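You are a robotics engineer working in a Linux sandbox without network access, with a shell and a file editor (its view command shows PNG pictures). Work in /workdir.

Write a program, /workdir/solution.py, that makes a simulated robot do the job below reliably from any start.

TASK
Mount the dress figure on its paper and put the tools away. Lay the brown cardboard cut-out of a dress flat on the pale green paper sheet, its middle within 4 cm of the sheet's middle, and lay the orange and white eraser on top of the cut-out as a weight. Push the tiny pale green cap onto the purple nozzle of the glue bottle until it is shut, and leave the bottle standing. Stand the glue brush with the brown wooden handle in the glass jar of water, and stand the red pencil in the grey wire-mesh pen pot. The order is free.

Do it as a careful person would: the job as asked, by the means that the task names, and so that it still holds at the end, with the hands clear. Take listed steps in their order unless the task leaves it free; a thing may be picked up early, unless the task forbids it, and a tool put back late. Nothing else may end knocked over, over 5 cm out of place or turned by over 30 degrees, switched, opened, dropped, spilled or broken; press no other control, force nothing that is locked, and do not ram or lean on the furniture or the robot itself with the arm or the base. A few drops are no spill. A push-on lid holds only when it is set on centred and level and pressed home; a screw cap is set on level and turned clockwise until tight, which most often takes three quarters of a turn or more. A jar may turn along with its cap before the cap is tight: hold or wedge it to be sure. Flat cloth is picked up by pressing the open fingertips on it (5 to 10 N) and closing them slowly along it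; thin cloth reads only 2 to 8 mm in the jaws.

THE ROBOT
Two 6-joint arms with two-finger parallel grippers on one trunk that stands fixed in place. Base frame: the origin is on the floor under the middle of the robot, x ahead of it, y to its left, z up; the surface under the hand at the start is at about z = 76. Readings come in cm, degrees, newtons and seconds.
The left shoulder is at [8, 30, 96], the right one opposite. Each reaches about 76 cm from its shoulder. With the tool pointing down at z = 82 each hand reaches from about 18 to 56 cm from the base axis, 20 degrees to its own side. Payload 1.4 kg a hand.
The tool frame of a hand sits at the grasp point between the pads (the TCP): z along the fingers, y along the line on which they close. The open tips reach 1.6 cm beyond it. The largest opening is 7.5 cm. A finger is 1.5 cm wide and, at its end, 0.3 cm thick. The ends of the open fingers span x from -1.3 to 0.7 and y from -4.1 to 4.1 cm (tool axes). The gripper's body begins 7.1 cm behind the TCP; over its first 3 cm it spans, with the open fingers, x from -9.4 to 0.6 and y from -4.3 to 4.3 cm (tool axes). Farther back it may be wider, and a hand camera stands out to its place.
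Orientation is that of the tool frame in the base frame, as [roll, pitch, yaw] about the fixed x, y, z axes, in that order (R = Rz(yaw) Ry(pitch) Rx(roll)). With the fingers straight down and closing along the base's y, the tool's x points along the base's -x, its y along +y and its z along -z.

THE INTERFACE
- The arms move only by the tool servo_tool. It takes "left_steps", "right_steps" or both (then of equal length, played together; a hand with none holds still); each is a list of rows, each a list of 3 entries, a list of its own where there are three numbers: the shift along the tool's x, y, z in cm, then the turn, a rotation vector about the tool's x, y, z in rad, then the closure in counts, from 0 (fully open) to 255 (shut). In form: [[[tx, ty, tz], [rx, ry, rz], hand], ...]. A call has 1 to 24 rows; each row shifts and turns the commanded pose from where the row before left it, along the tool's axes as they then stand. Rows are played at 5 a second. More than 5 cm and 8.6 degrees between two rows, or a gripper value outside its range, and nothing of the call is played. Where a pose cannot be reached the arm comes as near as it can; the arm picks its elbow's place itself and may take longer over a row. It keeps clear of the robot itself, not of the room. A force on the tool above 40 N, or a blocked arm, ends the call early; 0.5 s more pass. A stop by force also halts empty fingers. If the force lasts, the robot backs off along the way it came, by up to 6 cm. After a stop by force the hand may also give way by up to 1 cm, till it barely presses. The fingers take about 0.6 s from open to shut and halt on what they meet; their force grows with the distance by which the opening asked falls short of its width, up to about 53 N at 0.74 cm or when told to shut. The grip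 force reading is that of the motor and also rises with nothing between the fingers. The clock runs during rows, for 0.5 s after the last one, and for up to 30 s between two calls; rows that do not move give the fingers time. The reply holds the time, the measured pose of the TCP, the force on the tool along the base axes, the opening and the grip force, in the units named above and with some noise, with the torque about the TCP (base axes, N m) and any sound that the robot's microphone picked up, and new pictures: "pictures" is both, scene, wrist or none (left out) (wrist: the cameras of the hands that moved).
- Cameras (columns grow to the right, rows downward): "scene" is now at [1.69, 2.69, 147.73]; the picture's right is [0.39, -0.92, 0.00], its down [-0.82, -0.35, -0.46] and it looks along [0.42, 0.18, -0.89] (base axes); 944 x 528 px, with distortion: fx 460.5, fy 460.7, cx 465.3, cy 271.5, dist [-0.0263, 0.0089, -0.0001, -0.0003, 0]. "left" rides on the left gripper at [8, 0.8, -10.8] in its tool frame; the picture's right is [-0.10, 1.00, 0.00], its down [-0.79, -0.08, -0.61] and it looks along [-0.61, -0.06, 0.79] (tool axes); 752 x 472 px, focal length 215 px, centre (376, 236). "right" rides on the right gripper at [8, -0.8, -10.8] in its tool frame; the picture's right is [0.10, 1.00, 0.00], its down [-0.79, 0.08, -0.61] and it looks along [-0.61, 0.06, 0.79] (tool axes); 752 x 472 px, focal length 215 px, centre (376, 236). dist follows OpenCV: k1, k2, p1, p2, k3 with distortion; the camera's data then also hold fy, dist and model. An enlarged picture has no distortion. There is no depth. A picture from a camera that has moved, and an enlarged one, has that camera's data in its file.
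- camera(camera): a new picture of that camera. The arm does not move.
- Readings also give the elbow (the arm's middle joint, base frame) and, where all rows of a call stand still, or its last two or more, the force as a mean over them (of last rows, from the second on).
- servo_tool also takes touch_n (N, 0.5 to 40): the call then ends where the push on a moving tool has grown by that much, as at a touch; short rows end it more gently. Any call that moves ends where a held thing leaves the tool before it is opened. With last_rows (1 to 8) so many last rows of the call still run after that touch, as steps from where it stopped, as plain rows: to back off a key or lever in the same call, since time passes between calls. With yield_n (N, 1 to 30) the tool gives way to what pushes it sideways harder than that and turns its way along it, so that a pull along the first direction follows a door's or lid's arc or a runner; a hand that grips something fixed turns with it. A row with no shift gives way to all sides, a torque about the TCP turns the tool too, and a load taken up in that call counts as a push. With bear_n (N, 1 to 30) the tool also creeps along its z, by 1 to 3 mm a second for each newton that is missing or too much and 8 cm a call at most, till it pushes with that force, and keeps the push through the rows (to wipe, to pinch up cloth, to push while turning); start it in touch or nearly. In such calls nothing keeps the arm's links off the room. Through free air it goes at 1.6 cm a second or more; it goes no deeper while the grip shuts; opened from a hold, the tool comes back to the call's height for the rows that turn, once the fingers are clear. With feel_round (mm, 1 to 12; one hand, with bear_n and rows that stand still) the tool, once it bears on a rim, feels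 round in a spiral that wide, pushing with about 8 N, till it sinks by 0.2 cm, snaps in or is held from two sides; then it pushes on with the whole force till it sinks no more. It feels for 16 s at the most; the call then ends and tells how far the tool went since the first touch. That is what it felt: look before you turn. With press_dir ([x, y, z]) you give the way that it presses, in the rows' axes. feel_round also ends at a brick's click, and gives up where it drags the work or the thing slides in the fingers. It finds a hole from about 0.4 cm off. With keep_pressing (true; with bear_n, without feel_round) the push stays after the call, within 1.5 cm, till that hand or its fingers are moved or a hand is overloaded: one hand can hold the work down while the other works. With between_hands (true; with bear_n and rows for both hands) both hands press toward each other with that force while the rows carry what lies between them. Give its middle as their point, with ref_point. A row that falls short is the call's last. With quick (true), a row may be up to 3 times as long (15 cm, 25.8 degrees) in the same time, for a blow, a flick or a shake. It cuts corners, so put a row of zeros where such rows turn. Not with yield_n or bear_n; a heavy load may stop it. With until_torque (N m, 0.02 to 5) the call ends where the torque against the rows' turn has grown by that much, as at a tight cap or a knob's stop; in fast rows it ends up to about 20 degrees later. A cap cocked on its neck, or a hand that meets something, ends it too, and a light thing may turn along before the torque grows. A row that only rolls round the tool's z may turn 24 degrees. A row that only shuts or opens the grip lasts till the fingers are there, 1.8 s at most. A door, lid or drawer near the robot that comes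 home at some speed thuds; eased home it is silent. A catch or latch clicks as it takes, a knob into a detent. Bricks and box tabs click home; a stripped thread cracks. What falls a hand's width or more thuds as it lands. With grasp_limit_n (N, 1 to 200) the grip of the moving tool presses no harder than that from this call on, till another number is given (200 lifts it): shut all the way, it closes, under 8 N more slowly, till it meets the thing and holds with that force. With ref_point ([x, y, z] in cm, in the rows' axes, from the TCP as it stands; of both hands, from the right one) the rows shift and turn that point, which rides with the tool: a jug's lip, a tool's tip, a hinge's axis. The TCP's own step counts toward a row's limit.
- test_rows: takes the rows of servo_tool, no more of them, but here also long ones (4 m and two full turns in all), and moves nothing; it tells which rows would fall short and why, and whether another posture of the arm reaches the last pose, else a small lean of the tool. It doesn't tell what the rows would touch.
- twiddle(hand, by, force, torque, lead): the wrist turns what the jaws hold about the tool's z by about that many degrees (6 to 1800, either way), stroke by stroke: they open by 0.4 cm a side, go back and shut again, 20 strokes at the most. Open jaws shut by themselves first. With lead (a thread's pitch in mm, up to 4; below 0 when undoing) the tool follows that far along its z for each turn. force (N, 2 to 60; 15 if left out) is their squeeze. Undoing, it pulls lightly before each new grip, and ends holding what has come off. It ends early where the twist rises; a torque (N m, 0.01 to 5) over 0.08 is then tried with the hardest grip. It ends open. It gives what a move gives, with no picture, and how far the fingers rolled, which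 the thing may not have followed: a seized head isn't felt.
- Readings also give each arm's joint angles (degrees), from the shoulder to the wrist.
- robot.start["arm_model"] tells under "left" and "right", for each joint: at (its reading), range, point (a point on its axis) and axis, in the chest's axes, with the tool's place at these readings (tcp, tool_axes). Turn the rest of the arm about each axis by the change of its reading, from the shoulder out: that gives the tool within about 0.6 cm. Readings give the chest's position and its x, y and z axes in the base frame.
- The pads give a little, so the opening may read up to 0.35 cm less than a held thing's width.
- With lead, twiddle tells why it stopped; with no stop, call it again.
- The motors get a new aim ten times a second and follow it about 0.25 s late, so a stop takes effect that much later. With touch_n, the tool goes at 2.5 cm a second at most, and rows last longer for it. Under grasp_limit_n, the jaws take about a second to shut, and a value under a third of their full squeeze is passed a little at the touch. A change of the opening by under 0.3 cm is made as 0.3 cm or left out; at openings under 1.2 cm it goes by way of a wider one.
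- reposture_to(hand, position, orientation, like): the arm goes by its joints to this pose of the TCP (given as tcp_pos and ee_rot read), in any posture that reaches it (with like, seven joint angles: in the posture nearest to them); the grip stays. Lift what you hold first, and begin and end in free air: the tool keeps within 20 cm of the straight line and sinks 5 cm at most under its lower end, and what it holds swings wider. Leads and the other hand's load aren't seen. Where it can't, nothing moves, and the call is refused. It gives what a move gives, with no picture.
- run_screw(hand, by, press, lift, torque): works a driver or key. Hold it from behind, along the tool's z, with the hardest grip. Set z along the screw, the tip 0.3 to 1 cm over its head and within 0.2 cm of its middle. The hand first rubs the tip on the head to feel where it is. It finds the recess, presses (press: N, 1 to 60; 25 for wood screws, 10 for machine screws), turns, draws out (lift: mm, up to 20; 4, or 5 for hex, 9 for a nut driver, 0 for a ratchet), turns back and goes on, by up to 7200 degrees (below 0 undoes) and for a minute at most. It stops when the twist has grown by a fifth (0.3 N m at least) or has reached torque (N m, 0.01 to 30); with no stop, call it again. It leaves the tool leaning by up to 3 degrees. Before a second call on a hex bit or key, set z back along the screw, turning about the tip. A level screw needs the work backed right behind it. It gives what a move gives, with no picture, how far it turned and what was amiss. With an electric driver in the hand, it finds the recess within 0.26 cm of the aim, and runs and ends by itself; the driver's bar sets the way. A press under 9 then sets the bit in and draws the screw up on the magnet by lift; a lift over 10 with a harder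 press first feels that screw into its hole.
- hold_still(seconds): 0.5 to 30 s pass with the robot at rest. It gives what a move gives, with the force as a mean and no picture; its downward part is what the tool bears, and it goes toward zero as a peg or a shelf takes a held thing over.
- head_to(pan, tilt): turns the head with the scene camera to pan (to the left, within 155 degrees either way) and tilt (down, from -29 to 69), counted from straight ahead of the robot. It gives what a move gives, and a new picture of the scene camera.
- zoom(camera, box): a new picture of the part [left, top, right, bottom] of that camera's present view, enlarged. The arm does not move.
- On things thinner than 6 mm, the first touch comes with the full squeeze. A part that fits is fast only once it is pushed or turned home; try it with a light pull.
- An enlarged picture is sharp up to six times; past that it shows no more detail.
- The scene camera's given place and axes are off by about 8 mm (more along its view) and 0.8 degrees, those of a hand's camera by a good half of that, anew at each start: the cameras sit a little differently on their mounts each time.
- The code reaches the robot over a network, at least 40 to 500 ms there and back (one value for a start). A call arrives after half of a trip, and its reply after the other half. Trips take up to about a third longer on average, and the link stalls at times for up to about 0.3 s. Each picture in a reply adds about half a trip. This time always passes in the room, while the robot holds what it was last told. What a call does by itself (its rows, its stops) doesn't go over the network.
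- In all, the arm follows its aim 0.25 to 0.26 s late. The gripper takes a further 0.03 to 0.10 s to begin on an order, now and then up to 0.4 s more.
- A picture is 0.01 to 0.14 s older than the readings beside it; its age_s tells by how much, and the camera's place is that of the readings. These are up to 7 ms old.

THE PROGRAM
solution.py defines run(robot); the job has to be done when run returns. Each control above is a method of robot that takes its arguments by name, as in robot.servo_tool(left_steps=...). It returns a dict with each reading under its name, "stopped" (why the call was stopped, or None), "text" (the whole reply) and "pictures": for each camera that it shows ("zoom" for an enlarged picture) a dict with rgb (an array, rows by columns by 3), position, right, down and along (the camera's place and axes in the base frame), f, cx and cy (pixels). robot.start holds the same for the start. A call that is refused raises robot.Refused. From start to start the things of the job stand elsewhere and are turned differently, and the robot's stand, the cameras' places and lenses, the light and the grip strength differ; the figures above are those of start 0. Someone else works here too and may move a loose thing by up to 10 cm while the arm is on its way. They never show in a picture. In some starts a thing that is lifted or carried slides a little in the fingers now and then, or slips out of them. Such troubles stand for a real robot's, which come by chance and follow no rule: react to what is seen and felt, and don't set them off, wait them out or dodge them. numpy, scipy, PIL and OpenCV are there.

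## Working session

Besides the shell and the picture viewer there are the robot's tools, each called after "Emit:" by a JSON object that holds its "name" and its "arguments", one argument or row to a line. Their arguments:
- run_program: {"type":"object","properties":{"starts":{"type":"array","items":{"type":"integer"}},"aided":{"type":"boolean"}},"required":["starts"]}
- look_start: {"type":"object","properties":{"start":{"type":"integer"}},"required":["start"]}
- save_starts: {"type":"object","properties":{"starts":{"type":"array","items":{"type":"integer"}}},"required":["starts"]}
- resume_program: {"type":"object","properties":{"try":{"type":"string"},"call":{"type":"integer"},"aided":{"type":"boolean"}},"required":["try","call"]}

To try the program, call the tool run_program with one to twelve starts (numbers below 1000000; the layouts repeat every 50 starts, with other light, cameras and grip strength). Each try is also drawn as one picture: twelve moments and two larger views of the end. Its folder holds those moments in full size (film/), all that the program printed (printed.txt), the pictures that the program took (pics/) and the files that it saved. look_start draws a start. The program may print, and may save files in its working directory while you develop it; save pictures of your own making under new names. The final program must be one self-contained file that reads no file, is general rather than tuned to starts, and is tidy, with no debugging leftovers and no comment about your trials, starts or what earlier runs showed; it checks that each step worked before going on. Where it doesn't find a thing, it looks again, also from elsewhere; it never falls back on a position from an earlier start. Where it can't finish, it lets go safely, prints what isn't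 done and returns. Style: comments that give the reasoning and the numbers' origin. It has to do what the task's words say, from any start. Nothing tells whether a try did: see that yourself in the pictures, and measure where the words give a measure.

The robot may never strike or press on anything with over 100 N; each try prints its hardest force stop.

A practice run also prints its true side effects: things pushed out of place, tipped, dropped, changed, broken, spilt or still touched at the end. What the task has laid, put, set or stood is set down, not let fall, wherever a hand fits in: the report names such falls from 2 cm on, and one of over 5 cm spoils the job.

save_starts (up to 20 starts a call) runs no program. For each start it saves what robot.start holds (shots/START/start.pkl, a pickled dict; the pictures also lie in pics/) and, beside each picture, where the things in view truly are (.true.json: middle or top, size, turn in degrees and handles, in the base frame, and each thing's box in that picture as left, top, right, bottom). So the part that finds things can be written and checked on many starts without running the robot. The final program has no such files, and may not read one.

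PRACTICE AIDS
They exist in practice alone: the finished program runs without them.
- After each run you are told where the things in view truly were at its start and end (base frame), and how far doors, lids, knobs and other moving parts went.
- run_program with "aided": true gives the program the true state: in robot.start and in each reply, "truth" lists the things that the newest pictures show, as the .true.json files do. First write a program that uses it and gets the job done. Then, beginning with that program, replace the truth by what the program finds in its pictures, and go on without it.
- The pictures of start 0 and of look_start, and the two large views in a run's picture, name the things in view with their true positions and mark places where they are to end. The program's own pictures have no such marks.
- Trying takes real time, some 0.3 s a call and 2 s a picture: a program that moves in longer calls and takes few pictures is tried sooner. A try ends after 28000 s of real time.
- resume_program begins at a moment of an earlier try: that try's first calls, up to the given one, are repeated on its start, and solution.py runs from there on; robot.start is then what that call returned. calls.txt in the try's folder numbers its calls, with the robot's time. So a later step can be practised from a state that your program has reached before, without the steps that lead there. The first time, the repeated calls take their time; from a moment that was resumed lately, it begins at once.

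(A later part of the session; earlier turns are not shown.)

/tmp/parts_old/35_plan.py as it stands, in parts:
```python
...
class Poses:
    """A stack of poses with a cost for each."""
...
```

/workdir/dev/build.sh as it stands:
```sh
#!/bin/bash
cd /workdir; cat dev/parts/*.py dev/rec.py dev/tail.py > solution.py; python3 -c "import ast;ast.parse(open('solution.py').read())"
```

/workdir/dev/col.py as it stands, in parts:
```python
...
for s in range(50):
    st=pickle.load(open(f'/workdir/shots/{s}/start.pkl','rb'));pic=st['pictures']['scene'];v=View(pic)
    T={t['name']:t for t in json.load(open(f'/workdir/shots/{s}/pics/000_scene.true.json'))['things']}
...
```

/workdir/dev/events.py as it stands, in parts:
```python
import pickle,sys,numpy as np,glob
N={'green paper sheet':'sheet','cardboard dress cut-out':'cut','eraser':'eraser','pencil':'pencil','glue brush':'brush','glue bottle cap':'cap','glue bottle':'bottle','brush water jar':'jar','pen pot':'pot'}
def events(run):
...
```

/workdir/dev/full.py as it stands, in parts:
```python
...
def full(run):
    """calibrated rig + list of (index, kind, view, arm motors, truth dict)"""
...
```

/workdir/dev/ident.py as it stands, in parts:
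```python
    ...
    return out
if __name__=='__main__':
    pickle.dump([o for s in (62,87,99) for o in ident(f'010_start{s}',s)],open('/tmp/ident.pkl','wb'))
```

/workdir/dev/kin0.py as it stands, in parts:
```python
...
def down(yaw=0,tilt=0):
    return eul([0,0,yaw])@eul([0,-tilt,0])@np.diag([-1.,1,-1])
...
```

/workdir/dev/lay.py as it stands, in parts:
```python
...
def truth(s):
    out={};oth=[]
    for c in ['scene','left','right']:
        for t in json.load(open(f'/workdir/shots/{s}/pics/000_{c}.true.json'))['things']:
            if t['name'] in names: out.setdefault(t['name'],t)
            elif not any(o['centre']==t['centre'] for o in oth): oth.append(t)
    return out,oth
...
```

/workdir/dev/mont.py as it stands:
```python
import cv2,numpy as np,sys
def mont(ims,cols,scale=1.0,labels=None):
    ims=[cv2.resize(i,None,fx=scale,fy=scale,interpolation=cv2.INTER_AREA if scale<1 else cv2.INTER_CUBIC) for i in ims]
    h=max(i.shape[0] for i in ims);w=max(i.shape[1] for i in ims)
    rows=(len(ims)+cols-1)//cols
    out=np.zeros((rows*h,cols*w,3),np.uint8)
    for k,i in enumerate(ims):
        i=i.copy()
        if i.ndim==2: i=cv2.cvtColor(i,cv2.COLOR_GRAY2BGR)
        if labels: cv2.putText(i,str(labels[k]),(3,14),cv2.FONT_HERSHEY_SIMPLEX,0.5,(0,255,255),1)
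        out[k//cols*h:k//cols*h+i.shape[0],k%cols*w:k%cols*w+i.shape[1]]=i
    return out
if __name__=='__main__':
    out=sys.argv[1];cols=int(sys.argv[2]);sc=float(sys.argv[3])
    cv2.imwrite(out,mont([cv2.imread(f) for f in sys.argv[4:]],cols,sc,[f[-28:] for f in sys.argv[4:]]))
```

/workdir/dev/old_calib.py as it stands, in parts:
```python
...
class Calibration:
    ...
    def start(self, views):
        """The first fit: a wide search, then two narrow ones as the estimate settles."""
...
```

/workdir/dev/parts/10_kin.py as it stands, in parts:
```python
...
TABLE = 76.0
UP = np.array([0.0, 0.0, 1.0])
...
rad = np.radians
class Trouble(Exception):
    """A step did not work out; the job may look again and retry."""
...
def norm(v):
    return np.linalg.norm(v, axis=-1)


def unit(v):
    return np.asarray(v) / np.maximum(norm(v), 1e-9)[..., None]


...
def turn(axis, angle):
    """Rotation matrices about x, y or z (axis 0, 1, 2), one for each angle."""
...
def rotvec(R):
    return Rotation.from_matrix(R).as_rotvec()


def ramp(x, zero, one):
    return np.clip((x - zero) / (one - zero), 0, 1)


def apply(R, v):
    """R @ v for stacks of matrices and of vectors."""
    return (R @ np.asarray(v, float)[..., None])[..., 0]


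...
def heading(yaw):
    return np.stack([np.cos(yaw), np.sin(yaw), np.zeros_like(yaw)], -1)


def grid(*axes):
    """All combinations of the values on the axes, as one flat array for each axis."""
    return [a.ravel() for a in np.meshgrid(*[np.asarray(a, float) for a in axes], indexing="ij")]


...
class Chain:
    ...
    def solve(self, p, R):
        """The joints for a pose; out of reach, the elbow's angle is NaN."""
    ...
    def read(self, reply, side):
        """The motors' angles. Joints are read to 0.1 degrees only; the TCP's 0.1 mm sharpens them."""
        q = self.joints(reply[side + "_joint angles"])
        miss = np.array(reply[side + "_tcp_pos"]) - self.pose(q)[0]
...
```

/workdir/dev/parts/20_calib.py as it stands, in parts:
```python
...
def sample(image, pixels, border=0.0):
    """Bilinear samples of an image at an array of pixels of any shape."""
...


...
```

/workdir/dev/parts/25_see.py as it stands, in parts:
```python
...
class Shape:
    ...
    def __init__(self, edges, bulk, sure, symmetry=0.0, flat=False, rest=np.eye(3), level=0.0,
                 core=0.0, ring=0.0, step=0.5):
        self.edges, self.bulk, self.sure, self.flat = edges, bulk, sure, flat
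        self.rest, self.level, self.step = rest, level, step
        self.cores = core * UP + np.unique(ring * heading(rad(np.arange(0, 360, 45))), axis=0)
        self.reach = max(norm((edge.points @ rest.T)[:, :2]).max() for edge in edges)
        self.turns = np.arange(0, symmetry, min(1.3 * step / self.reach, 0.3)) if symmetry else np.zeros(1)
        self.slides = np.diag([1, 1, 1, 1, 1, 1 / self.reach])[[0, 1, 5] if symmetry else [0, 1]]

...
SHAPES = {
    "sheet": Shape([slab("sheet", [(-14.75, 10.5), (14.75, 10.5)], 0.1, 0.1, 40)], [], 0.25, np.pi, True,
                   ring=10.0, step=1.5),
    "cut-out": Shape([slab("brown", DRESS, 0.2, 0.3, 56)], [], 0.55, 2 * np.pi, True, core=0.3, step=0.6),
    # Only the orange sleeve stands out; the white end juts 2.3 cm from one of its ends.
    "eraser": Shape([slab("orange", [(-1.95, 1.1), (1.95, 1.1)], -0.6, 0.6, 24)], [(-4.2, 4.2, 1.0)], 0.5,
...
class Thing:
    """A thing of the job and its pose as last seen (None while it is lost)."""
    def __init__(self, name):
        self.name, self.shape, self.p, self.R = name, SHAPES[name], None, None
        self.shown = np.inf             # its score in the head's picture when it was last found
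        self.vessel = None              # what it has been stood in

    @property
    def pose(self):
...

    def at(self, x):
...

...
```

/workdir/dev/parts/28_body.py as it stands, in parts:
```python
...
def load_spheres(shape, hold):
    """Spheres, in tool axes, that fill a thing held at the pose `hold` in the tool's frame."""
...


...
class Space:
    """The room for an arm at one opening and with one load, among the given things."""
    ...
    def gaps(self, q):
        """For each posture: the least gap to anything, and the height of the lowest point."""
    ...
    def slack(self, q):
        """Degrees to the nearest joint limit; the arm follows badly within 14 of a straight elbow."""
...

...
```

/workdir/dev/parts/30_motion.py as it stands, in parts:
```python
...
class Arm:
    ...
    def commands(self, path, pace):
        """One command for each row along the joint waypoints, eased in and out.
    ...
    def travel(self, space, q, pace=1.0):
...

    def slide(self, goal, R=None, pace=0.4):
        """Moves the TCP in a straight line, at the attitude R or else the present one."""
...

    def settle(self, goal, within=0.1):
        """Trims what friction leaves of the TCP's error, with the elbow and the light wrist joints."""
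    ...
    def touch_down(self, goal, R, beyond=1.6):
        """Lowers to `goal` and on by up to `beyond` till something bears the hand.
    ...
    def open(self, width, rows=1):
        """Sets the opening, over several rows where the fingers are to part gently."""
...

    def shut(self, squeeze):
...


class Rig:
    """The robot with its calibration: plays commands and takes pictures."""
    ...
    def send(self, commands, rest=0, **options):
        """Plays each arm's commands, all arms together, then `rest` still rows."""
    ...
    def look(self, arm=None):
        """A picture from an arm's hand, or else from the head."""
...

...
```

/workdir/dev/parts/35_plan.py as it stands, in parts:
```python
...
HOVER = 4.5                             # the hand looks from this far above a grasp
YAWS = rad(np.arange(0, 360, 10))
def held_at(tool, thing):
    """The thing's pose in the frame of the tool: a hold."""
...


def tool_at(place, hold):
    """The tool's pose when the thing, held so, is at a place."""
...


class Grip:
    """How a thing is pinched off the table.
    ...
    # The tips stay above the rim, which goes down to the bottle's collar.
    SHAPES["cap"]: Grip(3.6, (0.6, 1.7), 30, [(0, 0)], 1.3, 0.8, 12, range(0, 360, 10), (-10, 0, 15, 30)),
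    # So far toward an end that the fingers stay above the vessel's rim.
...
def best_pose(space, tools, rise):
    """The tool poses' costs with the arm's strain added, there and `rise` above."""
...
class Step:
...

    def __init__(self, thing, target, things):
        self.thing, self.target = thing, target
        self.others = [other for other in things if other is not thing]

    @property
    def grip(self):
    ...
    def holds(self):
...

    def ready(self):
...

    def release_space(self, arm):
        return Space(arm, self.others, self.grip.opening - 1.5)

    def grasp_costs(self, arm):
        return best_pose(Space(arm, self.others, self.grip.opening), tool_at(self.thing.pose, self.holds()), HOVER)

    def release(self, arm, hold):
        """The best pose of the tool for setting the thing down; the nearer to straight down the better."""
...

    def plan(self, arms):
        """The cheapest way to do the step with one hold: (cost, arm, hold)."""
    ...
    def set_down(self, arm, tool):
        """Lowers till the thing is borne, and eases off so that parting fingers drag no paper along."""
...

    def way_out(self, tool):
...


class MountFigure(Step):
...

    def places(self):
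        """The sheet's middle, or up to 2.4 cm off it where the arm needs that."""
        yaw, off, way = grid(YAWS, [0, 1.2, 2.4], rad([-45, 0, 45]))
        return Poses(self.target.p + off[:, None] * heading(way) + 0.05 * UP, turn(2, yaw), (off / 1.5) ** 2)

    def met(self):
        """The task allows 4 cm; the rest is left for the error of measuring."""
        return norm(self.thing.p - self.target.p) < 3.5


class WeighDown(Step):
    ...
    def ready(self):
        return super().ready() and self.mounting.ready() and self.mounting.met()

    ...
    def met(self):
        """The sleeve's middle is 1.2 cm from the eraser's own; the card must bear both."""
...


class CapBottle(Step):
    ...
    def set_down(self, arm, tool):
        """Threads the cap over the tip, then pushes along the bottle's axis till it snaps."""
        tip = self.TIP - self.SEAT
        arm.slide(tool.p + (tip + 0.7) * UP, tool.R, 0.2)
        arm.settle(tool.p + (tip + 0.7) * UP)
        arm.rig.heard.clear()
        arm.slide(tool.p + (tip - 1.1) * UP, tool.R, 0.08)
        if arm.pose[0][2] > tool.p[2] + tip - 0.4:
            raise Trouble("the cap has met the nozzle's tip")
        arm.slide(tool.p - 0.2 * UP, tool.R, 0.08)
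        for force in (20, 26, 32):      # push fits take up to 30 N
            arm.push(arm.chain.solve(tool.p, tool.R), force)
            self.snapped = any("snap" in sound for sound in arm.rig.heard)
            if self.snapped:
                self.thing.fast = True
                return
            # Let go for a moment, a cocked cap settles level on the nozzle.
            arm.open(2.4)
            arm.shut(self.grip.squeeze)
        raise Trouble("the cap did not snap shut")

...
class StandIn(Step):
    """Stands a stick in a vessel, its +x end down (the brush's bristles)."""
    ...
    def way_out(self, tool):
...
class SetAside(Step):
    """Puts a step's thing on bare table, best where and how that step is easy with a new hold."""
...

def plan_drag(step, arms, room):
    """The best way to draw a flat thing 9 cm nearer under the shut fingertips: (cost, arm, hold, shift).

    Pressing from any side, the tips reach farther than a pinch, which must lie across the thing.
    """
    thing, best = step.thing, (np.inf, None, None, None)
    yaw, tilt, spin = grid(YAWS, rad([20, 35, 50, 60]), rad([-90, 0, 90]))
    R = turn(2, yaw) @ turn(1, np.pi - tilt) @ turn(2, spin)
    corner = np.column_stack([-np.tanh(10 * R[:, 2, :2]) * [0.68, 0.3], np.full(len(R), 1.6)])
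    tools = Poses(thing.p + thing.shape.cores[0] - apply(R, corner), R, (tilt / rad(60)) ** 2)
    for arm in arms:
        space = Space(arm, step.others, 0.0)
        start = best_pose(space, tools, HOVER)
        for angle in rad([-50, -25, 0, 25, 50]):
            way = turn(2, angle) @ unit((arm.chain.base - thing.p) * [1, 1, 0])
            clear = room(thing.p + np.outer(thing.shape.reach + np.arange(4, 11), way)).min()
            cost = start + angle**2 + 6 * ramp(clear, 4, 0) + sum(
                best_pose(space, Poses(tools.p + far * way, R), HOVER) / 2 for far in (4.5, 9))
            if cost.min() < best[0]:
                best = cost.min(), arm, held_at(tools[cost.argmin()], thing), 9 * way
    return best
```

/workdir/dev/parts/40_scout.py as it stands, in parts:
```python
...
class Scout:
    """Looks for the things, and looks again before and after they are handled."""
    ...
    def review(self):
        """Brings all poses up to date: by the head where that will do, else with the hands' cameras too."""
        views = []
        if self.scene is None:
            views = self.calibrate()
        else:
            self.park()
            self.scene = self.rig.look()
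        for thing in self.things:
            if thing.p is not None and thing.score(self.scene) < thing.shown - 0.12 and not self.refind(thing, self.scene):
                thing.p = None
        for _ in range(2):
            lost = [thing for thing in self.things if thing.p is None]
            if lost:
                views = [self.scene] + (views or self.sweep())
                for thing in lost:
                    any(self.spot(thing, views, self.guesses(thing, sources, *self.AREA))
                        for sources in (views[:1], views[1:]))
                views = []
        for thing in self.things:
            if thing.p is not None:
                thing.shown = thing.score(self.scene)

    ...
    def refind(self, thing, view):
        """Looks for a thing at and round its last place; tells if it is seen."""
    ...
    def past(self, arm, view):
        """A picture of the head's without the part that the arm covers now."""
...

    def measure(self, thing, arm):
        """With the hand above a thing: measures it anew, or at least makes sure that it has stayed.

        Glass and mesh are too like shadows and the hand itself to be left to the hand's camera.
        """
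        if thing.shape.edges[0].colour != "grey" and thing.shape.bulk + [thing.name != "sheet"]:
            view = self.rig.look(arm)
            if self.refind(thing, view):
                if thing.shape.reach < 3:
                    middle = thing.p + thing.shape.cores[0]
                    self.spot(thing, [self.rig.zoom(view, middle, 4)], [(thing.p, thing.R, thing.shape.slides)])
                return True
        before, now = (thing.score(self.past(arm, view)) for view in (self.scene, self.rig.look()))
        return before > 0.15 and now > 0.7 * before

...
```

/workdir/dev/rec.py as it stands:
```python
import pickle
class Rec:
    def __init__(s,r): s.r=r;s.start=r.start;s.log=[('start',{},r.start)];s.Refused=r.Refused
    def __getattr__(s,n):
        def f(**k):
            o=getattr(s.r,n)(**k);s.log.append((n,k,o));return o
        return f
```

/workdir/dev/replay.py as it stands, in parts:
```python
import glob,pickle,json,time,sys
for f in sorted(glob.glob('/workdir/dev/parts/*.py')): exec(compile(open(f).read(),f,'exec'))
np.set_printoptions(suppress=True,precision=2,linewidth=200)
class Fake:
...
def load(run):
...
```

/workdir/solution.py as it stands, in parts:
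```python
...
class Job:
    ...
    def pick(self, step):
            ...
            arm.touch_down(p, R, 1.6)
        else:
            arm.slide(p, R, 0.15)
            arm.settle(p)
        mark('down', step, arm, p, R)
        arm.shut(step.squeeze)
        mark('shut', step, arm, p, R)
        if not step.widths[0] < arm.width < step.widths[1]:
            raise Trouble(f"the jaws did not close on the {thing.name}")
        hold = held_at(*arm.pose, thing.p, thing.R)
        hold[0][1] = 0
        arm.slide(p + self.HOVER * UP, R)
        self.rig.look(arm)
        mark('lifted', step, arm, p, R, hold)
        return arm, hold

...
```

```bash
cd /workdir; python3 - <<'E'
def sub(f,a,b):
    s=open(f).read();assert s.count(a)==1,(f,a,s.count(a));open(f,'w').write(s.replace(a,b))
f='dev/parts/40_scout.py'
sub(f,'''stayed.

        Glass and mesh are too like shadows and the hand itself to be left to the hand's camera.
        """
        if thing.shape.edges[0].colour != "grey" and thing.shape.bulk + [thing.name != "sheet"]:''','''stayed.

        A hand's camera sees too little of the sheet, and takes shadows for glass or mesh.
        """
        if thing.shape.edges[0].colour not in ("sheet", "grey"):''')
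sub(f,"lost = [thing for thing in self.things if thing.p is None]","lost = [thing for thing in self.things if thing.p is None and not thing.fast]")
f='dev/parts/25_see.py'
sub(f,'''        self.vessel = None              # what it has been stood in
''','''        self.vessel = None              # what it has been stood in
        self.fast = False               # snapped onto another thing, and so no longer followed
''')
f='dev/parts/35_plan.py'
sub(f,'''    def __init__(self, thing, target, things):
        super().__init__(thing, target, things)
        self.snapped = False

''','')
sub(f,'''            self.snapped = any("snap" in sound for sound in arm.rig.heard)
            if self.snapped:
                self.thing.fast = True
''','''            if any("snap" in sound for sound in arm.rig.heard):
                self.thing.fast = True
''')
sub(f,'''    def met(self):
        return self.snapped
''','''    def done(self):
        return self.thing.fast and self.target.p is not None
''')
sub(f,'''    def release_space(self, arm):
        return''','''    def done(self):
        return self.ready() and self.met()

    def release_space(self, arm):
        return''')
sub(f,"self.mounting.ready() and self.mounting.met()","self.mounting.done()")
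sub(f,'''    def places(self):
        return Poses(np.tile(self.target.at(self.SEAT)''','''    def met(self):
        return False

    def places(self):
        return Poses(np.tile(self.target.at(self.SEAT)''')
sub(f,'''    def met(self):
        return False

''','')
E
cat > dev/parts/50_job.py <<'E'


# ---------------------------------------------------------------- the job

class Job:
    """Does the steps one by one, looking after each, and tries again what is not done."""

    TRIES = 7                           # for each step, counting the moves that only prepare it
    EASY = 4.5                          # a plan that costs more is near a limit or an obstacle

    def __init__(self, robot):
        named = {name: Thing(name) for name in SHAPES}
        self.things = things = list(named.values())
        self.rig = Rig(robot)
        self.scout = Scout(self.rig, things)
        mounting = MountFigure(named["cut-out"], named["sheet"], things)
        # The sticks come last, as they make the vessels taller.
        self.steps = [mounting, WeighDown(named["eraser"], mounting, things),
                      CapBottle(named["cap"], named["bottle"], things),
                      StandIn(named["pencil"], named["pot"], things), StandIn(named["brush"], named["jar"], things)]
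        self.held = None                # (step, arm, hold) while a thing is in a hand

    def approach(self, thing, arm, hold, opening):
        """Brings the hand to 1.5 cm above its hold on a thing; returns the tool's pose for that hold."""
        planned = tool_at(thing.pose, hold)
        arm.open(opening)
        arm.travel(Space(arm, self.things, opening), arm.chain.solve(planned.p + HOVER * UP, planned.R))
        if not self.scout.measure(thing, arm):
            raise Trouble(f"the {thing.name} is not to be seen from above")
        tool = tool_at(thing.pose, hold)
        if norm(tool.p - planned.p) > 1.5 or norm(rotvec(tool.R @ planned.R.T)) > rad(8):
            raise Trouble(f"the {thing.name} has been moved")
        arm.slide(tool.p + 1.5 * UP, tool.R)
        arm.settle(tool.p + 1.5 * UP)
        return tool

    def drag(self, thing, arm, hold, shift):
        """Bears on a thing with 3 N, and pulls with the 2 N that its friction then takes."""
        tool = self.approach(thing, arm, hold, 0.0)
        thing.shown = np.inf
        arm.touch_down(tool.p, tool.R, 1.2)
        path = arm.chain.solve(np.linspace(arm.pose[0], arm.pose[0] + shift, 13)[1:], tool.R)
        lead = arm.lead(2 * unit(shift) - 3 * UP)
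        self.rig.send({arm: [command + lead for command in arm.commands(path, 0.15)]})
        thing.p = thing.p + shift
        arm.slide(arm.pose[0] + HOVER * UP, tool.R)

    def gripping(self, step, arm):
        return arm.closure == 255 and step.grip.widths[0] < arm.width < step.grip.widths[1]

    def pick(self, step, arm, hold):
        thing, grip = step.thing, step.grip
        tool = self.approach(thing, arm, hold, grip.opening)
        thing.shown = np.inf
        if grip.touches:
            arm.touch_down(tool.p, tool.R)
        else:
            arm.slide(tool.p, tool.R, 0.15)
            arm.settle(tool.p)
        hold = held_at(Poses(*arm.pose), thing)
        hold.p[1] = 0                   # the jaws centre what they shut on
        arm.shut(grip.squeeze)
        if not self.gripping(step, arm):
            raise Trouble(f"the jaws did not close on the {thing.name}")
        self.held, thing.vessel = (step, arm, hold), None
        arm.slide(tool.p + HOVER * UP, tool.R)

    def bring(self, step):
        """Carries the held thing to above its place, and returns the tool's pose for setting it down."""
        (_, arm, hold), target, trusted = self.held, step.target, False
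        for _ in range(4):
            tool = step.release(arm, hold)
            if not np.isfinite(tool.cost):
                raise Trouble(f"this hold does not take the {step.thing.name} to its place")
            space = Space(arm, step.others, arm.width, load_spheres(step.thing.shape, hold))
            arm.travel(space, arm.chain.solve(tool.p + step.rise * UP, tool.R), 0.7)
            arm.settle(tool.p + step.rise * UP, 0.2)
            if not self.gripping(step, arm):
                raise Trouble(f"the {step.thing.name} has slipped out")
            if target is None:
                return tool
            before = target.p
            if not self.scout.measure(target, arm) and not trusted:
                # It has been moved or the arm hides it: swing outward, and let the head look.
                arm.travel(space, self.scout.aside(arm), 0.7)
                if not self.scout.refind_past(target, arm):
                    raise Trouble(f"the {target.name} is not where it was")
                trusted = True
            elif norm(target.p - before) < 1.2:
                return Poses(tool.p + target.p - before, tool.R)
        raise Trouble(f"the {target.name} does not stay in one place")

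    def put(self, step):
        tool = self.bring(step)
        (_, arm, hold), thing = self.held, step.thing
        try:
            step.set_down(arm, tool)
        except Trouble:
            arm.slide(tool.p + step.rise * UP, tool.R, 0.2)     # straight back, out of the vessel or off the nozzle
            raise
        thing.p, thing.R = None if thing.fast else tool.p + tool.R @ hold.p, tool.R @ hold.R
        self.held = None
        arm.open(step.grip.opening, 2)
        arm.slide(arm.pose[0] + step.way_out(tool), tool.R)

    def work(self, step):
        """Does a step, or where that is hard a move that makes it easier."""
        arms, room = self.rig.arms, self.scout.room()
        if step.thing.shape.flat and min(step.grasp_costs(arm).min() for arm in arms) > self.EASY:
            cost, *drag = plan_drag(step, arms, room)
            if cost < step.plan(arms)[0]:
                return self.drag(step.thing, *drag)
        cost, arm, hold = step.plan(arms)
        if cost > self.EASY:
            relay = SetAside(step, arms, room)
            other, *grasp = relay.plan(arms)
            if other < min(cost - 2, 20):
                step, (arm, hold) = relay, grasp
        if arm is None:
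            raise Trouble(f"no arm can take the {step.thing.name} to its place")
        self.pick(step, arm, hold)
        self.put(step)

    def let_go(self):
        """After trouble: sets down what is still held, and lifts the open hands off the table."""
        if self.held:
            step, arm, _ = self.held
            if self.gripping(step, arm):
                try:
                    self.put(SetAside(step, self.rig.arms, self.scout.room()))
                except Trouble:
                    p, R = arm.pose
                    if self.gripping(step, arm):
                        arm.touch_down(p, R, p[2] - TABLE)
            if self.held:
                self.held, step.thing.p = None, None
        for arm in self.rig.arms:
            p, R = arm.pose
            if arm.closure == 255:
                arm.open(min(arm.width + 2.5, arm.FULL), 2)
            if p[2] < TABLE + HOVER:
                arm.slide(p + 3 * UP, R)

    def do(self):
        tries, troubled = dict.fromkeys(self.steps, 0), False
        for _ in range(self.TRIES * len(self.steps)):
            try:
                if troubled:
                    troubled = False
                    self.let_go()
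                self.scout.review()
                due = [step for step in self.steps if step.ready() and not step.done() and tries[step] < self.TRIES]
                if not due:
                    break
                tries[due[0]] += 1
                self.work(due[0])
            except Trouble as trouble:
                print(f"Looking again: {trouble}")
                troubled = True
        undone = [step.text for step in self.steps if not step.done()]
        print("Not done: " + "; ".join(undone) if undone else "Done: all five steps are checked.")
E
python3 - <<'E'
def sub(f,a,b):
    s=open(f).read();assert s.count(a)==1,(f,a,s.count(a));open(f,'w').write(s.replace(a,b))
f='/workdir/dev/parts/40_scout.py'
sub(f,'''    def measure(self''','''    def aside(self, arm):
        """The arm's posture turned outward by 35 degrees, which bares to the head what is under the hand."""
        return arm.q + rad([35 if arm.side == "left" else -35, -8, 0, 0, 0, 0])

    def refind_past(self, thing, arm):
        view = self.past(arm, self.rig.look())
        found = self.refind(thing, view)
        thing.shown = np.inf
        return found

    def measure(self''')
E
cat > dev/tail.py <<'E'

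import time,builtins,traceback
NAME={'sheet':'green paper sheet','cut-out':'cardboard dress cut-out','eraser':'eraser','pencil':'pencil','brush':'glue brush','cap':'glue bottle cap','bottle':'glue bottle','jar':'brush water jar','pot':'pen pot'}
_dbg=open('debug.txt','w');_rob=[]
def dbg(*a): builtins.print(len(_rob[0].log)-1,*a,file=_dbg,flush=True)
def print(*a):
    dbg(*a);builtins.print(str(a[0])[:110])
def _true(name):
    for n,k,x in _rob[0].log[::-1]:
        for t in x.get('truth',[]):
            if t['name']==NAME.get(name): return t['centre'],t.get('yaw'),t.get('tilt')
def _wrap(owner,name,after):
    f=getattr(owner,name) if owner else globals()[name]
    def g(*a,**k):
        r=f(*a,**k)
        try: after(r,*a)
        except Exception as e: dbg('dbgerr',name,e)
        return r
    setattr(owner,name,g) if owner else globals().__setitem__(name,g)
_last=[0]
_wrap(None,'best_fit',lambda r,*a:_last.__setitem__(0,r))
_wrap(Scout,'spot',lambda r,s,t,v,g:dbg('   spot',t.name,'hand' if len(v)==1 and v[0].arm else len(v),len(g),round(float(_last[0][0]),2),r,_last[0][1],_true(t.name)))
_wrap(Scout,'measure',lambda r,s,t,arm:dbg('  measure',t.name,r))
_wrap(Step,'plan',lambda r,s,a:dbg(' plan',type(s).__name__,s.thing.name,round(float(r[0]),1),r[1] and r[1].side))
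_wrap(None,'plan_drag',lambda r,s,*a:dbg(' drag',s.thing.name,round(float(r[0]),1),r[3]))
def _held(tag):
    def f(r,job,step,*a):
        _,arm,hold=job.held;p,R=arm.pose
        dbg(tag,step.thing.name,arm.side[0],f'tilt{np.degrees(np.arccos(-R[2,2])):.0f} w{arm.width}','bel',p+R@hold.p,'true',_true(step.thing.name),'tgt',step.target and (step.target.p,_true(step.target.name)))
    return f
_wrap(Job,'pick',_held('lifted'));_wrap(Job,'bring',_held('over'))
def run(robot):
    np.set_printoptions(suppress=True,precision=2,linewidth=200)
    robot=Rec(robot);_rob.append(robot)
    try: Job(robot).do()
    except Exception: builtins.print(traceback.format_exc()[-600:]);dbg(traceback.format_exc())
    finally: pickle.dump(robot.log,open('log.pkl','wb'))
E
cat > dev/t_plan.py <<'E'
exec(open('/workdir/dev/replay.py').read())
sys.path.insert(0,'/workdir/dev');from lay import truth
NAME={'sheet':'green paper sheet','cut-out':'cardboard dress cut-out','eraser':'eraser','pencil':'pencil','brush':'glue brush','cap':'glue bottle cap','bottle':'glue bottle','jar':'brush water jar','pot':'pen pot'}
def world(s,W=None):
    T=truth(s)[0];W=W or {n:Thing(n) for n in NAME}
    for n in NAME:
        t=T.get(NAME[n]);w=W[n]
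        if t is None: continue
        y=rad(t.get('yaw',0)+(90 if n=='cut-out' else 0));c=np.array(t['centre'],float)
        if n=='sheet':
            C=np.array(t['corners']);c=C.mean(0);e=max([C[1]-C[0],C[2]-C[1]],key=norm);y=np.arctan2(e[1],e[0])
        w.p=np.r_[(c+heading(np.array(y))*{'eraser':-1.15,'pencil':.4}.get(n,0))[:2],76+w.shape.level];w.R=turn(2,y)@w.shape.rest
    return W
if __name__=='__main__':
  for s in ([int(a) for a in sys.argv[1:]] or range(50)):
    job=Job(Fake(pickle.load(open(f'/workdir/shots/{s}/start.pkl','rb'))));W=world(s,{t.name:t for t in job.things});o=[];t0=time.time()
    def room():
        x,y=np.meshgrid(np.arange(0,100,.5),np.arange(-80,80,.5));P=np.stack([x,y,0*x+76],-1);bare=x>17
        for t in job.things:
            if t.p is None: continue
            L=np.abs((P-t.p)@(t.R@t.shape.rest.T));E=np.abs(np.vstack([e.points for e in t.shape.edges])@t.shape.rest.T).max(0)+1
            bare&=~((L[...,0]<E[0])&(L[...,1]<E[1]))
        for q in truth(s)[1]: bare&=norm((P-q['centre'])[...,:2])>6
        d=np.float32(.5*ndimage.distance_transform_edt(bare));return lambda p:sample(d,2*(p[...,:2]+[0,80]))
    job.scout.room=room
    def drag(t,arm,hold,shift): o.append(f'DRAG {t.name} {shift[:2].round()}');t.p=t.p+shift
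    def pick(step,arm,hold): job.held=step,arm,hold
    def put(step):
        _,arm,hold=job.held;tool=step.release(arm,hold);c=step.plan([arm])[0];t=step.thing
        if c>3 or isinstance(step,SetAside) or len(sys.argv)>1: o.append(f"{type(step).__name__[:5]} {t.name} {arm.side[0]} {c:.1f} t{np.degrees(np.arccos(-tool_at(t.pose,hold).R[2,2])):.0f}>{np.degrees(np.arccos(-tool.R[2,2])):.0f}")
        t.p,t.R=tool.p+tool.R@hold.p,tool.R@hold.R
        if isinstance(step,CapBottle): t.fast=True;t.p=None
    job.drag,job.pick,job.put=drag,pick,put
    for st in job.steps:
        for k in range(4):
            if not st.ready() or st.done(): break
            try: job.work(st)
            except Trouble as e: o.append(f'NONE {st.thing.name}');break
        if not st.done(): o.append('undone '+st.thing.name)
    if o: print(s,' | '.join(o),f'{time.time()-t0:.0f}s',flush=True)
E
dev/build.sh; (python3 dev/t_plan.py > /tmp/plan.txt 2>&1; cat /tmp/plan.txt)
```

```text
Traceback (most recent call last):
  File "/workdir/dev/t_plan.py", line 37, in <module>
    try: job.work(st)
         ~~~~~~~~^^^^
  File "/workdir/dev/parts/50_job.py", line 113, in work
    cost, arm, hold = step.plan(arms)
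                      ~~~~~~~~~^^^^^^
  File "/workdir/dev/parts/35_plan.py", line 109, in plan
    cost = costs[k] + self.release(arm, holds[k]).cost
                      ~~~~~~~~~~~~^^^^^^^^^^^^^^^
  File "/workdir/dev/parts/35_plan.py", line 96, in release
    tools = tool_at(self.places(), Poses(hold.p, hold.R))
                    ~~~~~~~~~~~^^
  File "/workdir/dev/parts/35_plan.py", line 208, in places
    flips = np.arange(0, 6, self.thing.shape.symmetry)
                            ^^^^^^^^^^^^^^^^^^^^^^^^^
AttributeError: 'Shape' object has no attribute 'symmetry'
```

```bash
cd /workdir; sed -i 's/        self.rest, self.level, self.step = rest, level, step/        self.symmetry, self.rest, self.level, self.step = symmetry, rest, level, step/' dev/parts/25_see.py; dev/build.sh; (python3 dev/t_plan.py > /tmp/plan.txt 2>&1; cat /tmp/plan.txt)
```

```text
0 NONE eraser | undone eraser 2s
3 SetAs brush l 1.8 t20>20 2s
4 DRAG eraser [-6. -7.] | Stand brush l 3.5 t20>52 1s
5 SetAs pencil l 0.4 t10>10 3s
6 DRAG eraser [-7. -6.] 1s
7 DRAG eraser [-1. -9.] 1s
8 Mount cut-out r 4.5 t40>40 | DRAG eraser [-9. -0.] 1s
10 Stand brush l 3.5 t20>61 1s
11 Weigh eraser r 3.6 t41>41 1s
15 Weigh eraser l 4.0 t41>41 | SetAs brush l 0.5 t0>0 2s
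16 SetAs brush l 2.7 t20>20 2s
18 DRAG eraser [-4. -8.] | SetAs brush l 0.3 t0>0 2s
19 DRAG eraser [-9. -1.] | DRAG eraser [-9. -1.] 1s
22 DRAG eraser [-9. -3.] 1s
23 SetAs pencil l 0.4 t10>10 3s
27 Mount cut-out r 3.9 t20>20 | Weigh eraser r 5.0 t22>22 | SetAs brush l 0.3 t0>0 4s
28 Weigh eraser r 4.3 t22>22 1s
29 Mount cut-out r 6.4 t20>20 | NONE eraser | undone eraser 3s
30 CapBo cap l 6.3 t30>30 | SetAs brush l 0.4 t10>10 6s
31 CapBo cap l 6.3 t30>30 5s
33 DRAG eraser [-3. -8.] 1s
34 DRAG eraser [-9. -1.] | DRAG eraser [-9. -1.] | Stand pencil l 3.1 t10>82 2s
38 DRAG eraser [-8. -3.] | DRAG eraser [-8. -3.] 1s
42 DRAG eraser [-2. -9.] | DRAG eraser [-8. -3.] 1s
43 DRAG eraser [-9. -3.] 1s
44 DRAG eraser [-8. -4.] 1s
45 DRAG eraser [-5. -7.] 1s
46 CapBo cap l 6.3 t30>30 4s
48 Weigh eraser r 3.8 t22>22 | SetAs pencil l 0.6 t10>10 3s
49 Weigh eraser r 3.1 t41>41 1s
```

```bash
cd /workdir; python3 dev/topmap.py 0 27 29 30 31 46 19 34
```

```text
(no output)
```

View /tmp/m.png

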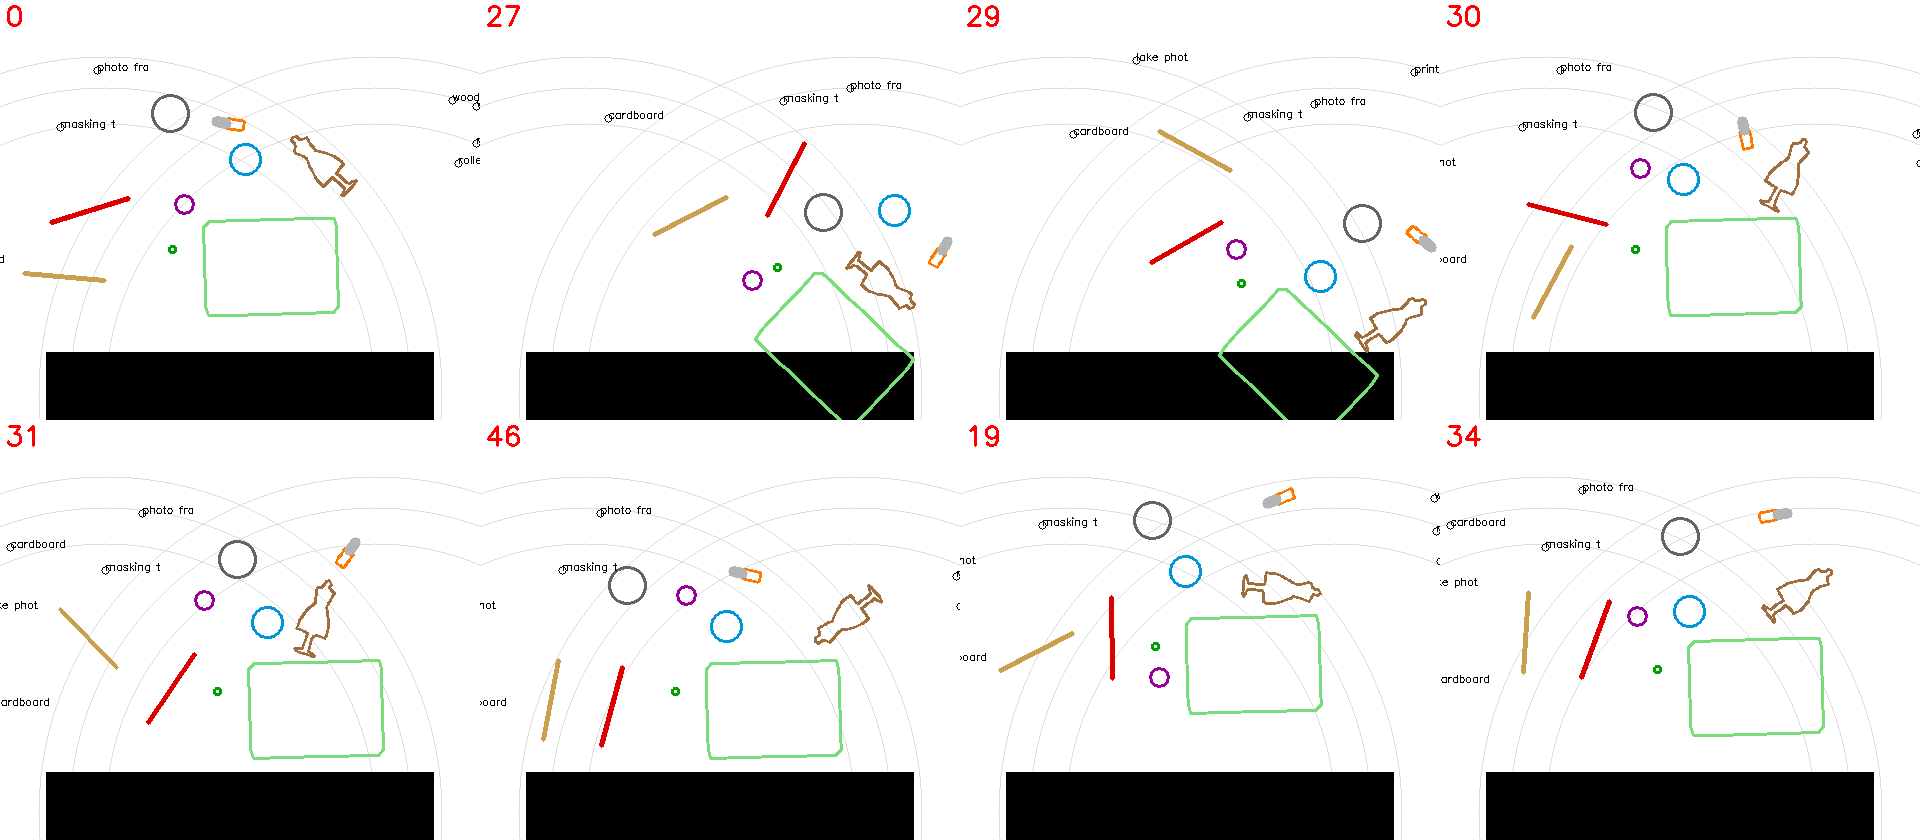

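```bash
cd /workdir; cat > /tmp/d.py <<'E'
exec(open('/workdir/dev/t_plan.py').read().split("if __name__")[0])
s=int(sys.argv[1]);job=Job(Fake(pickle.load(open(f'/workdir/shots/{s}/start.pkl','rb'))));W=world(s,{t.name:t for t in job.things});step=job.steps[1];thing=step.thing
print(thing.p,W['jar'].p)
yaw, tilt, spin = grid(YAWS, rad([20,28, 35,42, 50, 60]), rad(np.arange(-135,181,45)))
R = turn(2, yaw) @ turn(1, np.pi - tilt) @ turn(2, spin)
corner = np.column_stack([-np.tanh(10 * R[:, 2, :2]) * [0.68, 0.3], np.full(len(R), 1.6)])
tools = Poses(thing.p + thing.shape.cores[0] - apply(R, corner), R, (tilt / rad(60)) ** 2)
for arm in job.rig.arms:
    sp=Space(arm,step.others,0.);c=best_pose(sp,tools,HOVER);q=arm.chain.solve(tools.p,R)
    print(arm.side,(sp.slack(q)>2).sum(),[(round(c[k],1),*np.degrees([yaw[k],tilt[k],spin[k]]).round().tolist(),sp.gaps(q[k])[0].round(1).item()) for k in np.argsort(c)[:6]])
# pinches with wide sets
g=Grip(4.0,(0,1),1,[(0,0)],.7,.2,30,yaws=[0,180,-20,20,160,200],tilts=range(-20,61,10),rolls=range(-40,41,10))
tl=tool_at(thing.pose,held_at(g.tools,Poses(.6*UP,np.eye(3))))
for arm in job.rig.arms:
    sp=Space(arm,step.others,4.);c=best_pose(sp,Poses(tl.p,tl.R),HOVER);print([(round(c[k],1),np.degrees(np.arcsin(tl.R[k,2,:2])).round().tolist()) for k in np.argsort(c)[:6]])
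E
python3 /tmp/d.py 0
```

```text
[65.62  1.06 76.6 ] [58.  -1.2 76. ]
left 123 [(np.float64(4.0), 310.0, 50.0, -45.0, 0.7), (np.float64(inf), 350.0, 60.0, -135.0, -2.7), (np.float64(inf), 350.0, 60.0, -90.0, -1.7), (np.float64(inf), 350.0, 60.0, -45.0, -1.7), (np.float64(inf), 350.0, 60.0, 0.0, -3.4), (np.float64(inf), 350.0, 60.0, 45.0, -3.8)]
right 107 [(np.float64(inf), 0.0, 20.0, -135.0, nan), (np.float64(inf), 0.0, 20.0, -90.0, nan), (np.float64(inf), 0.0, 20.0, -45.0, nan), (np.float64(inf), 0.0, 20.0, 0.0, nan), (np.float64(inf), 0.0, 20.0, 45.0, nan), (np.float64(inf), 0.0, 20.0, 90.0, nan)]
[(np.float64(inf), [15.0, -40.0]), (np.float64(inf), [17.0, -30.0]), (np.float64(inf), [19.0, -20.0]), (np.float64(inf), [20.0, -10.0]), (np.float64(inf), [20.0, 0.0]), (np.float64(inf), [20.0, 10.0])]
[(np.float64(inf), [15.0, -40.0]), (np.float64(inf), [17.0, -30.0]), (np.float64(inf), [19.0, -20.0]), (np.float64(inf), [20.0, -10.0]), (np.float64(inf), [20.0, 0.0]), (np.float64(inf), [20.0, 10.0])]
```

```bash
cd /workdir; cat > /tmp/d.py <<'E'
exec(open('/workdir/dev/t_plan.py').read().split("if __name__")[0])
s=int(sys.argv[1]);job=Job(Fake(pickle.load(open(f'/workdir/shots/{s}/start.pkl','rb'))));W=world(s,{t.name:t for t in job.things});step=job.steps[1];thing=step.thing
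print(np.degrees(job.rig.arms[0].chain.low),np.degrees(job.rig.arms[0].chain.high),np.degrees(job.rig.arms[0].chain.bend))
yaw, tilt, spin,x = grid(rad(np.arange(-90,91,5)), rad(np.arange(20,76,5)), rad(np.arange(-180,180,15)),[-1.3,0,1.3])
R = turn(2, yaw) @ turn(1, np.pi - tilt) @ turn(2, spin)
corner = np.column_stack([-np.tanh(10 * R[:, 2, :2]) * [0.68, 0.3], np.full(len(R), 1.6)])
tools = Poses(thing.p + x[:,None]*thing.R[:,0]+ thing.shape.cores[0] - apply(R, corner), R, (tilt / rad(60)) ** 2)
for arm in job.rig.arms:
    sp=Space(arm,step.others,0.);q=arm.chain.solve(tools.p,R);ok=np.flatnonzero(sp.slack(q)>2);g=sp.gaps(q[ok])[0]
    print(arm.side,len(ok),(g>.5).sum())
    for j in np.argsort(-g)[:8]: k=ok[j];print(g[j].round(1),np.degrees([yaw[k],tilt[k],spin[k]]).round(),x[k],np.degrees(q[k]).round(),sp.slack(q[k]).round())
E
python3 /tmp/d.py 0
```

```text
[-173.  -88.    2.  -88.  -88. -118.] [148. 118. 175.  88.  88. 118.] -13.766316648786626
left 6411 29
1.1 [-55.  50. -15.] 1.3 [-19.  75.  39.  22.  27.  10.] 11.0
1.1 [-50.  50. -15.] 1.3 [-19.  72.  46.  16.  23.   6.] 18.0
1.1 [-60.  50.  15.] 1.3 [-19.  73.  44.  21.  30.  44.] 16.0
1.0 [-55.  50. -30.] 0.0 [-19.  80.  30.  26.  27.  -5.] 3.0
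1.0 [-50.  45.   0.] 1.3 [-21.  77.  34.  28.  20.  22.] 6.0
1.0 [-55.  50.  15.] 1.3 [-20.  70.  50.  16.  26.  39.] 22.0
0.9 [-55.  50. -30.] 1.3 [-17.  79.  33.  25.  28.  -4.] 5.0
0.9 [-50.  50.   0.] 1.3 [-20.  70.  50.  14.  22.  20.] 22.0
right 5755 35
1.6 [60. 60. 75.] -1.3 [ 14.  81.  40.   8. -38.  48.] 12.0
1.5 [65. 65. 75.] -1.3 [ 13.  87.  32.   8. -45.  47.] 4.0
1.5 [60. 65. 75.] -1.3 [ 14.  80.  47.  -3. -41.  51.] 19.0
1.2 [60. 60. 90.] -1.3 [ 14.  80.  45.   4. -38.  63.] 18.0
1.2 [55. 65. 75.] -1.3 [ 15.  76.  56. -11. -36.  55.] 29.0
1.1 [60. 65. 90.] -1.3 [ 14.  80.  51.  -7. -41.  66.] 23.0
1.1 [65. 65. 90.] -1.3 [ 13.  85.  38.   4. -46.  62.] 10.0
1.1 [55. 65. 90.] -1.3 [ 14.  76.  60. -14. -36.  70.] 32.0
```

```bash
cd /workdir; python3 - <<'E'
f='/workdir/dev/parts/35_plan.py'
s=open(f).read()
s=s[:s.index('def plan_drag')]+'''def plan_drag(step, arms, room):
    """The best way to draw a flat thing 9 cm along under the shut fingertips: (cost, arm, hold, shift).

    The tips may press from any side, so they reach farther than a pinch, which must lie across the thing.
    """
    thing, best = step.thing, (np.inf, None, None, None)
    yaw, tilt, spin, x = grid(YAWS, rad([20, 35, 45, 52, 60, 65]), rad(np.arange(-120, 121, 15)), [-1.3, 0, 1.3])
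    R = turn(2, yaw) @ turn(1, np.pi - tilt) @ turn(2, spin)
    corner = np.column_stack([-np.tanh(10 * R[:, 2, :2]) * [0.68, 0.3], np.full(len(R), 1.6)])
    tops = thing.p + thing.shape.cores[0] + np.outer(x, thing.R[:, 0])
    presses = Poses(tops - apply(R, corner), R, (tilt / rad(60)) ** 2 + 0.3 * np.abs(x))
    for arm in arms:
        space = Space(arm, step.others, 0.0)
        start = best_pose(space, presses, HOVER)
        tools = Poses(presses.p, R, start)[np.argsort(start)[:80]]
        for angle in rad(np.arange(-80, 81, 20)):
            way = turn(2, angle) @ unit((arm.chain.base - thing.p) * [1, 1, 0])
            clear = room(thing.p + np.outer(thing.shape.reach + np.arange(4, 11), way)).min()
            onward = min(step.grasp_costs(other, 9 * way).min() for other in arms)
            cost = tools.cost + angle**2 + 6 * ramp(clear, 4, 0) + min(onward, 8) / 2
            cost += sum(best_pose(space, Poses(tools.p + far * way, tools.R), HOVER) / 3 for far in (3, 6, 9))
            if cost.min() < best[0]:
                best = cost.min(), arm, held_at(tools[cost.argmin()], thing), 9 * way
    return best
'''
s=s.replace('''    def grasp_costs(self, arm):
        return best_pose(Space(arm, self.others, self.grip.opening), tool_at(self.thing.pose, self.holds()), HOVER)
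''','''    def grasp_costs(self, arm, shift=0.0):
        """What it costs the arm to take each hold, were the thing shifted so far."""
        tools = tool_at(Poses(self.thing.p + shift, self.thing.R), self.holds())
        return best_pose(Space(arm, self.others, self.grip.opening), tools, HOVER)
''').replace("(-10, 0, 15, 30)),","(-10, 0, 10, 20, 30)),")
open(f,'w').write(s)
E
dev/build.sh; python3 dev/t_plan.py 0 4 6 7 8 18 19 22 33 34 38 42 43 44 45 30 31 46 | sed 's/| Stand.*//'
```

```text
0 Mount cut-out r 1.0 t20>20 | DRAG eraser [-0. -9.] | DRAG eraser [-8. -3.] | Weigh eraser r 1.4 t30>30 | CapBo cap l 0.1 t0>0 
4 Mount cut-out r 0.0 t0>0 | DRAG eraser [-6. -6.] | Weigh eraser r 0.1 t10>10 | CapBo cap l 0.0 t0>0 
6 Mount cut-out r 0.0 t0>0 | DRAG eraser [-7. -6.] | Weigh eraser r 1.1 t14>14 | CapBo cap l 0.0 t0>0 
7 Mount cut-out r 0.0 t0>0 | DRAG eraser [-3. -9.] | Weigh eraser r 1.1 t14>14 | CapBo cap l 0.0 t0>0 
8 Mount cut-out r 4.5 t40>40 | DRAG eraser [-9. -1.] | Weigh eraser r 1.0 t30>30 | CapBo cap l 0.3 t0>0 
18 Mount cut-out r 0.0 t0>0 | DRAG eraser [-5. -7.] | Weigh eraser r 1.1 t14>14 | CapBo cap r 0.4 t0>0 
19 Mount cut-out r 0.0 t0>0 | DRAG eraser [-9. -1.] | DRAG eraser [-9. -1.] | Weigh eraser r 0.8 t10>10 | CapBo cap l 0.1 t0>0 
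22 Mount cut-out r 0.0 t0>0 | DRAG eraser [-9. -3.] | Weigh eraser r 1.1 t14>14 | CapBo cap l 0.8 t10>10 
33 Mount cut-out r 2.8 t30>30 | DRAG eraser [-2. -9.] | Weigh eraser r 1.7 t30>30 | CapBo cap l 1.2 t10>10 
34 Mount cut-out r 0.3 t10>10 | DRAG eraser [-9. -1.] | DRAG eraser [-9. -1.] | Weigh eraser r 0.0 t0>0 | CapBo cap l 0.8 t10>10 
38 Mount cut-out r 1.1 t20>20 | DRAG eraser [-8. -3.] | DRAG eraser [-8. -3.] | Weigh eraser r 0.0 t0>0 | CapBo cap l 0.4 t0>0 
42 Mount cut-out r 1.6 t20>20 | DRAG eraser [-8. -4.] | DRAG eraser [-8. -4.] | Weigh eraser r 0.5 t10>10 | CapBo cap l 0.2 t0>0 
43 Mount cut-out r 0.3 t10>10 | DRAG eraser [-9. -3.] | Weigh eraser r 0.1 t10>10 | CapBo cap l 0.0 t0>0 
44 Mount cut-out r 0.0 t0>0 | DRAG eraser [-8. -4.] | Weigh eraser r 0.0 t0>0 | CapBo cap l 0.0 t0>0 
45 Mount cut-out r 1.0 t10>10 | DRAG eraser [-3. -8.] | Weigh eraser r 1.0 t10>10 | CapBo cap l 0.0 t0>0 
30 Mount cut-out r 0.6 t10>10 | Weigh eraser r 1.3 t30>30 | CapBo cap l 6.3 t30>30 
31 Mount cut-out r 0.2 t0>0 | Weigh eraser r 1.7 t30>30 | CapBo cap l 2.8 t20>20 
46 Mount cut-out r 0.0 t0>0 | Weigh eraser r 1.6 t22>22 | CapBo cap l 6.3 t30>30 
```

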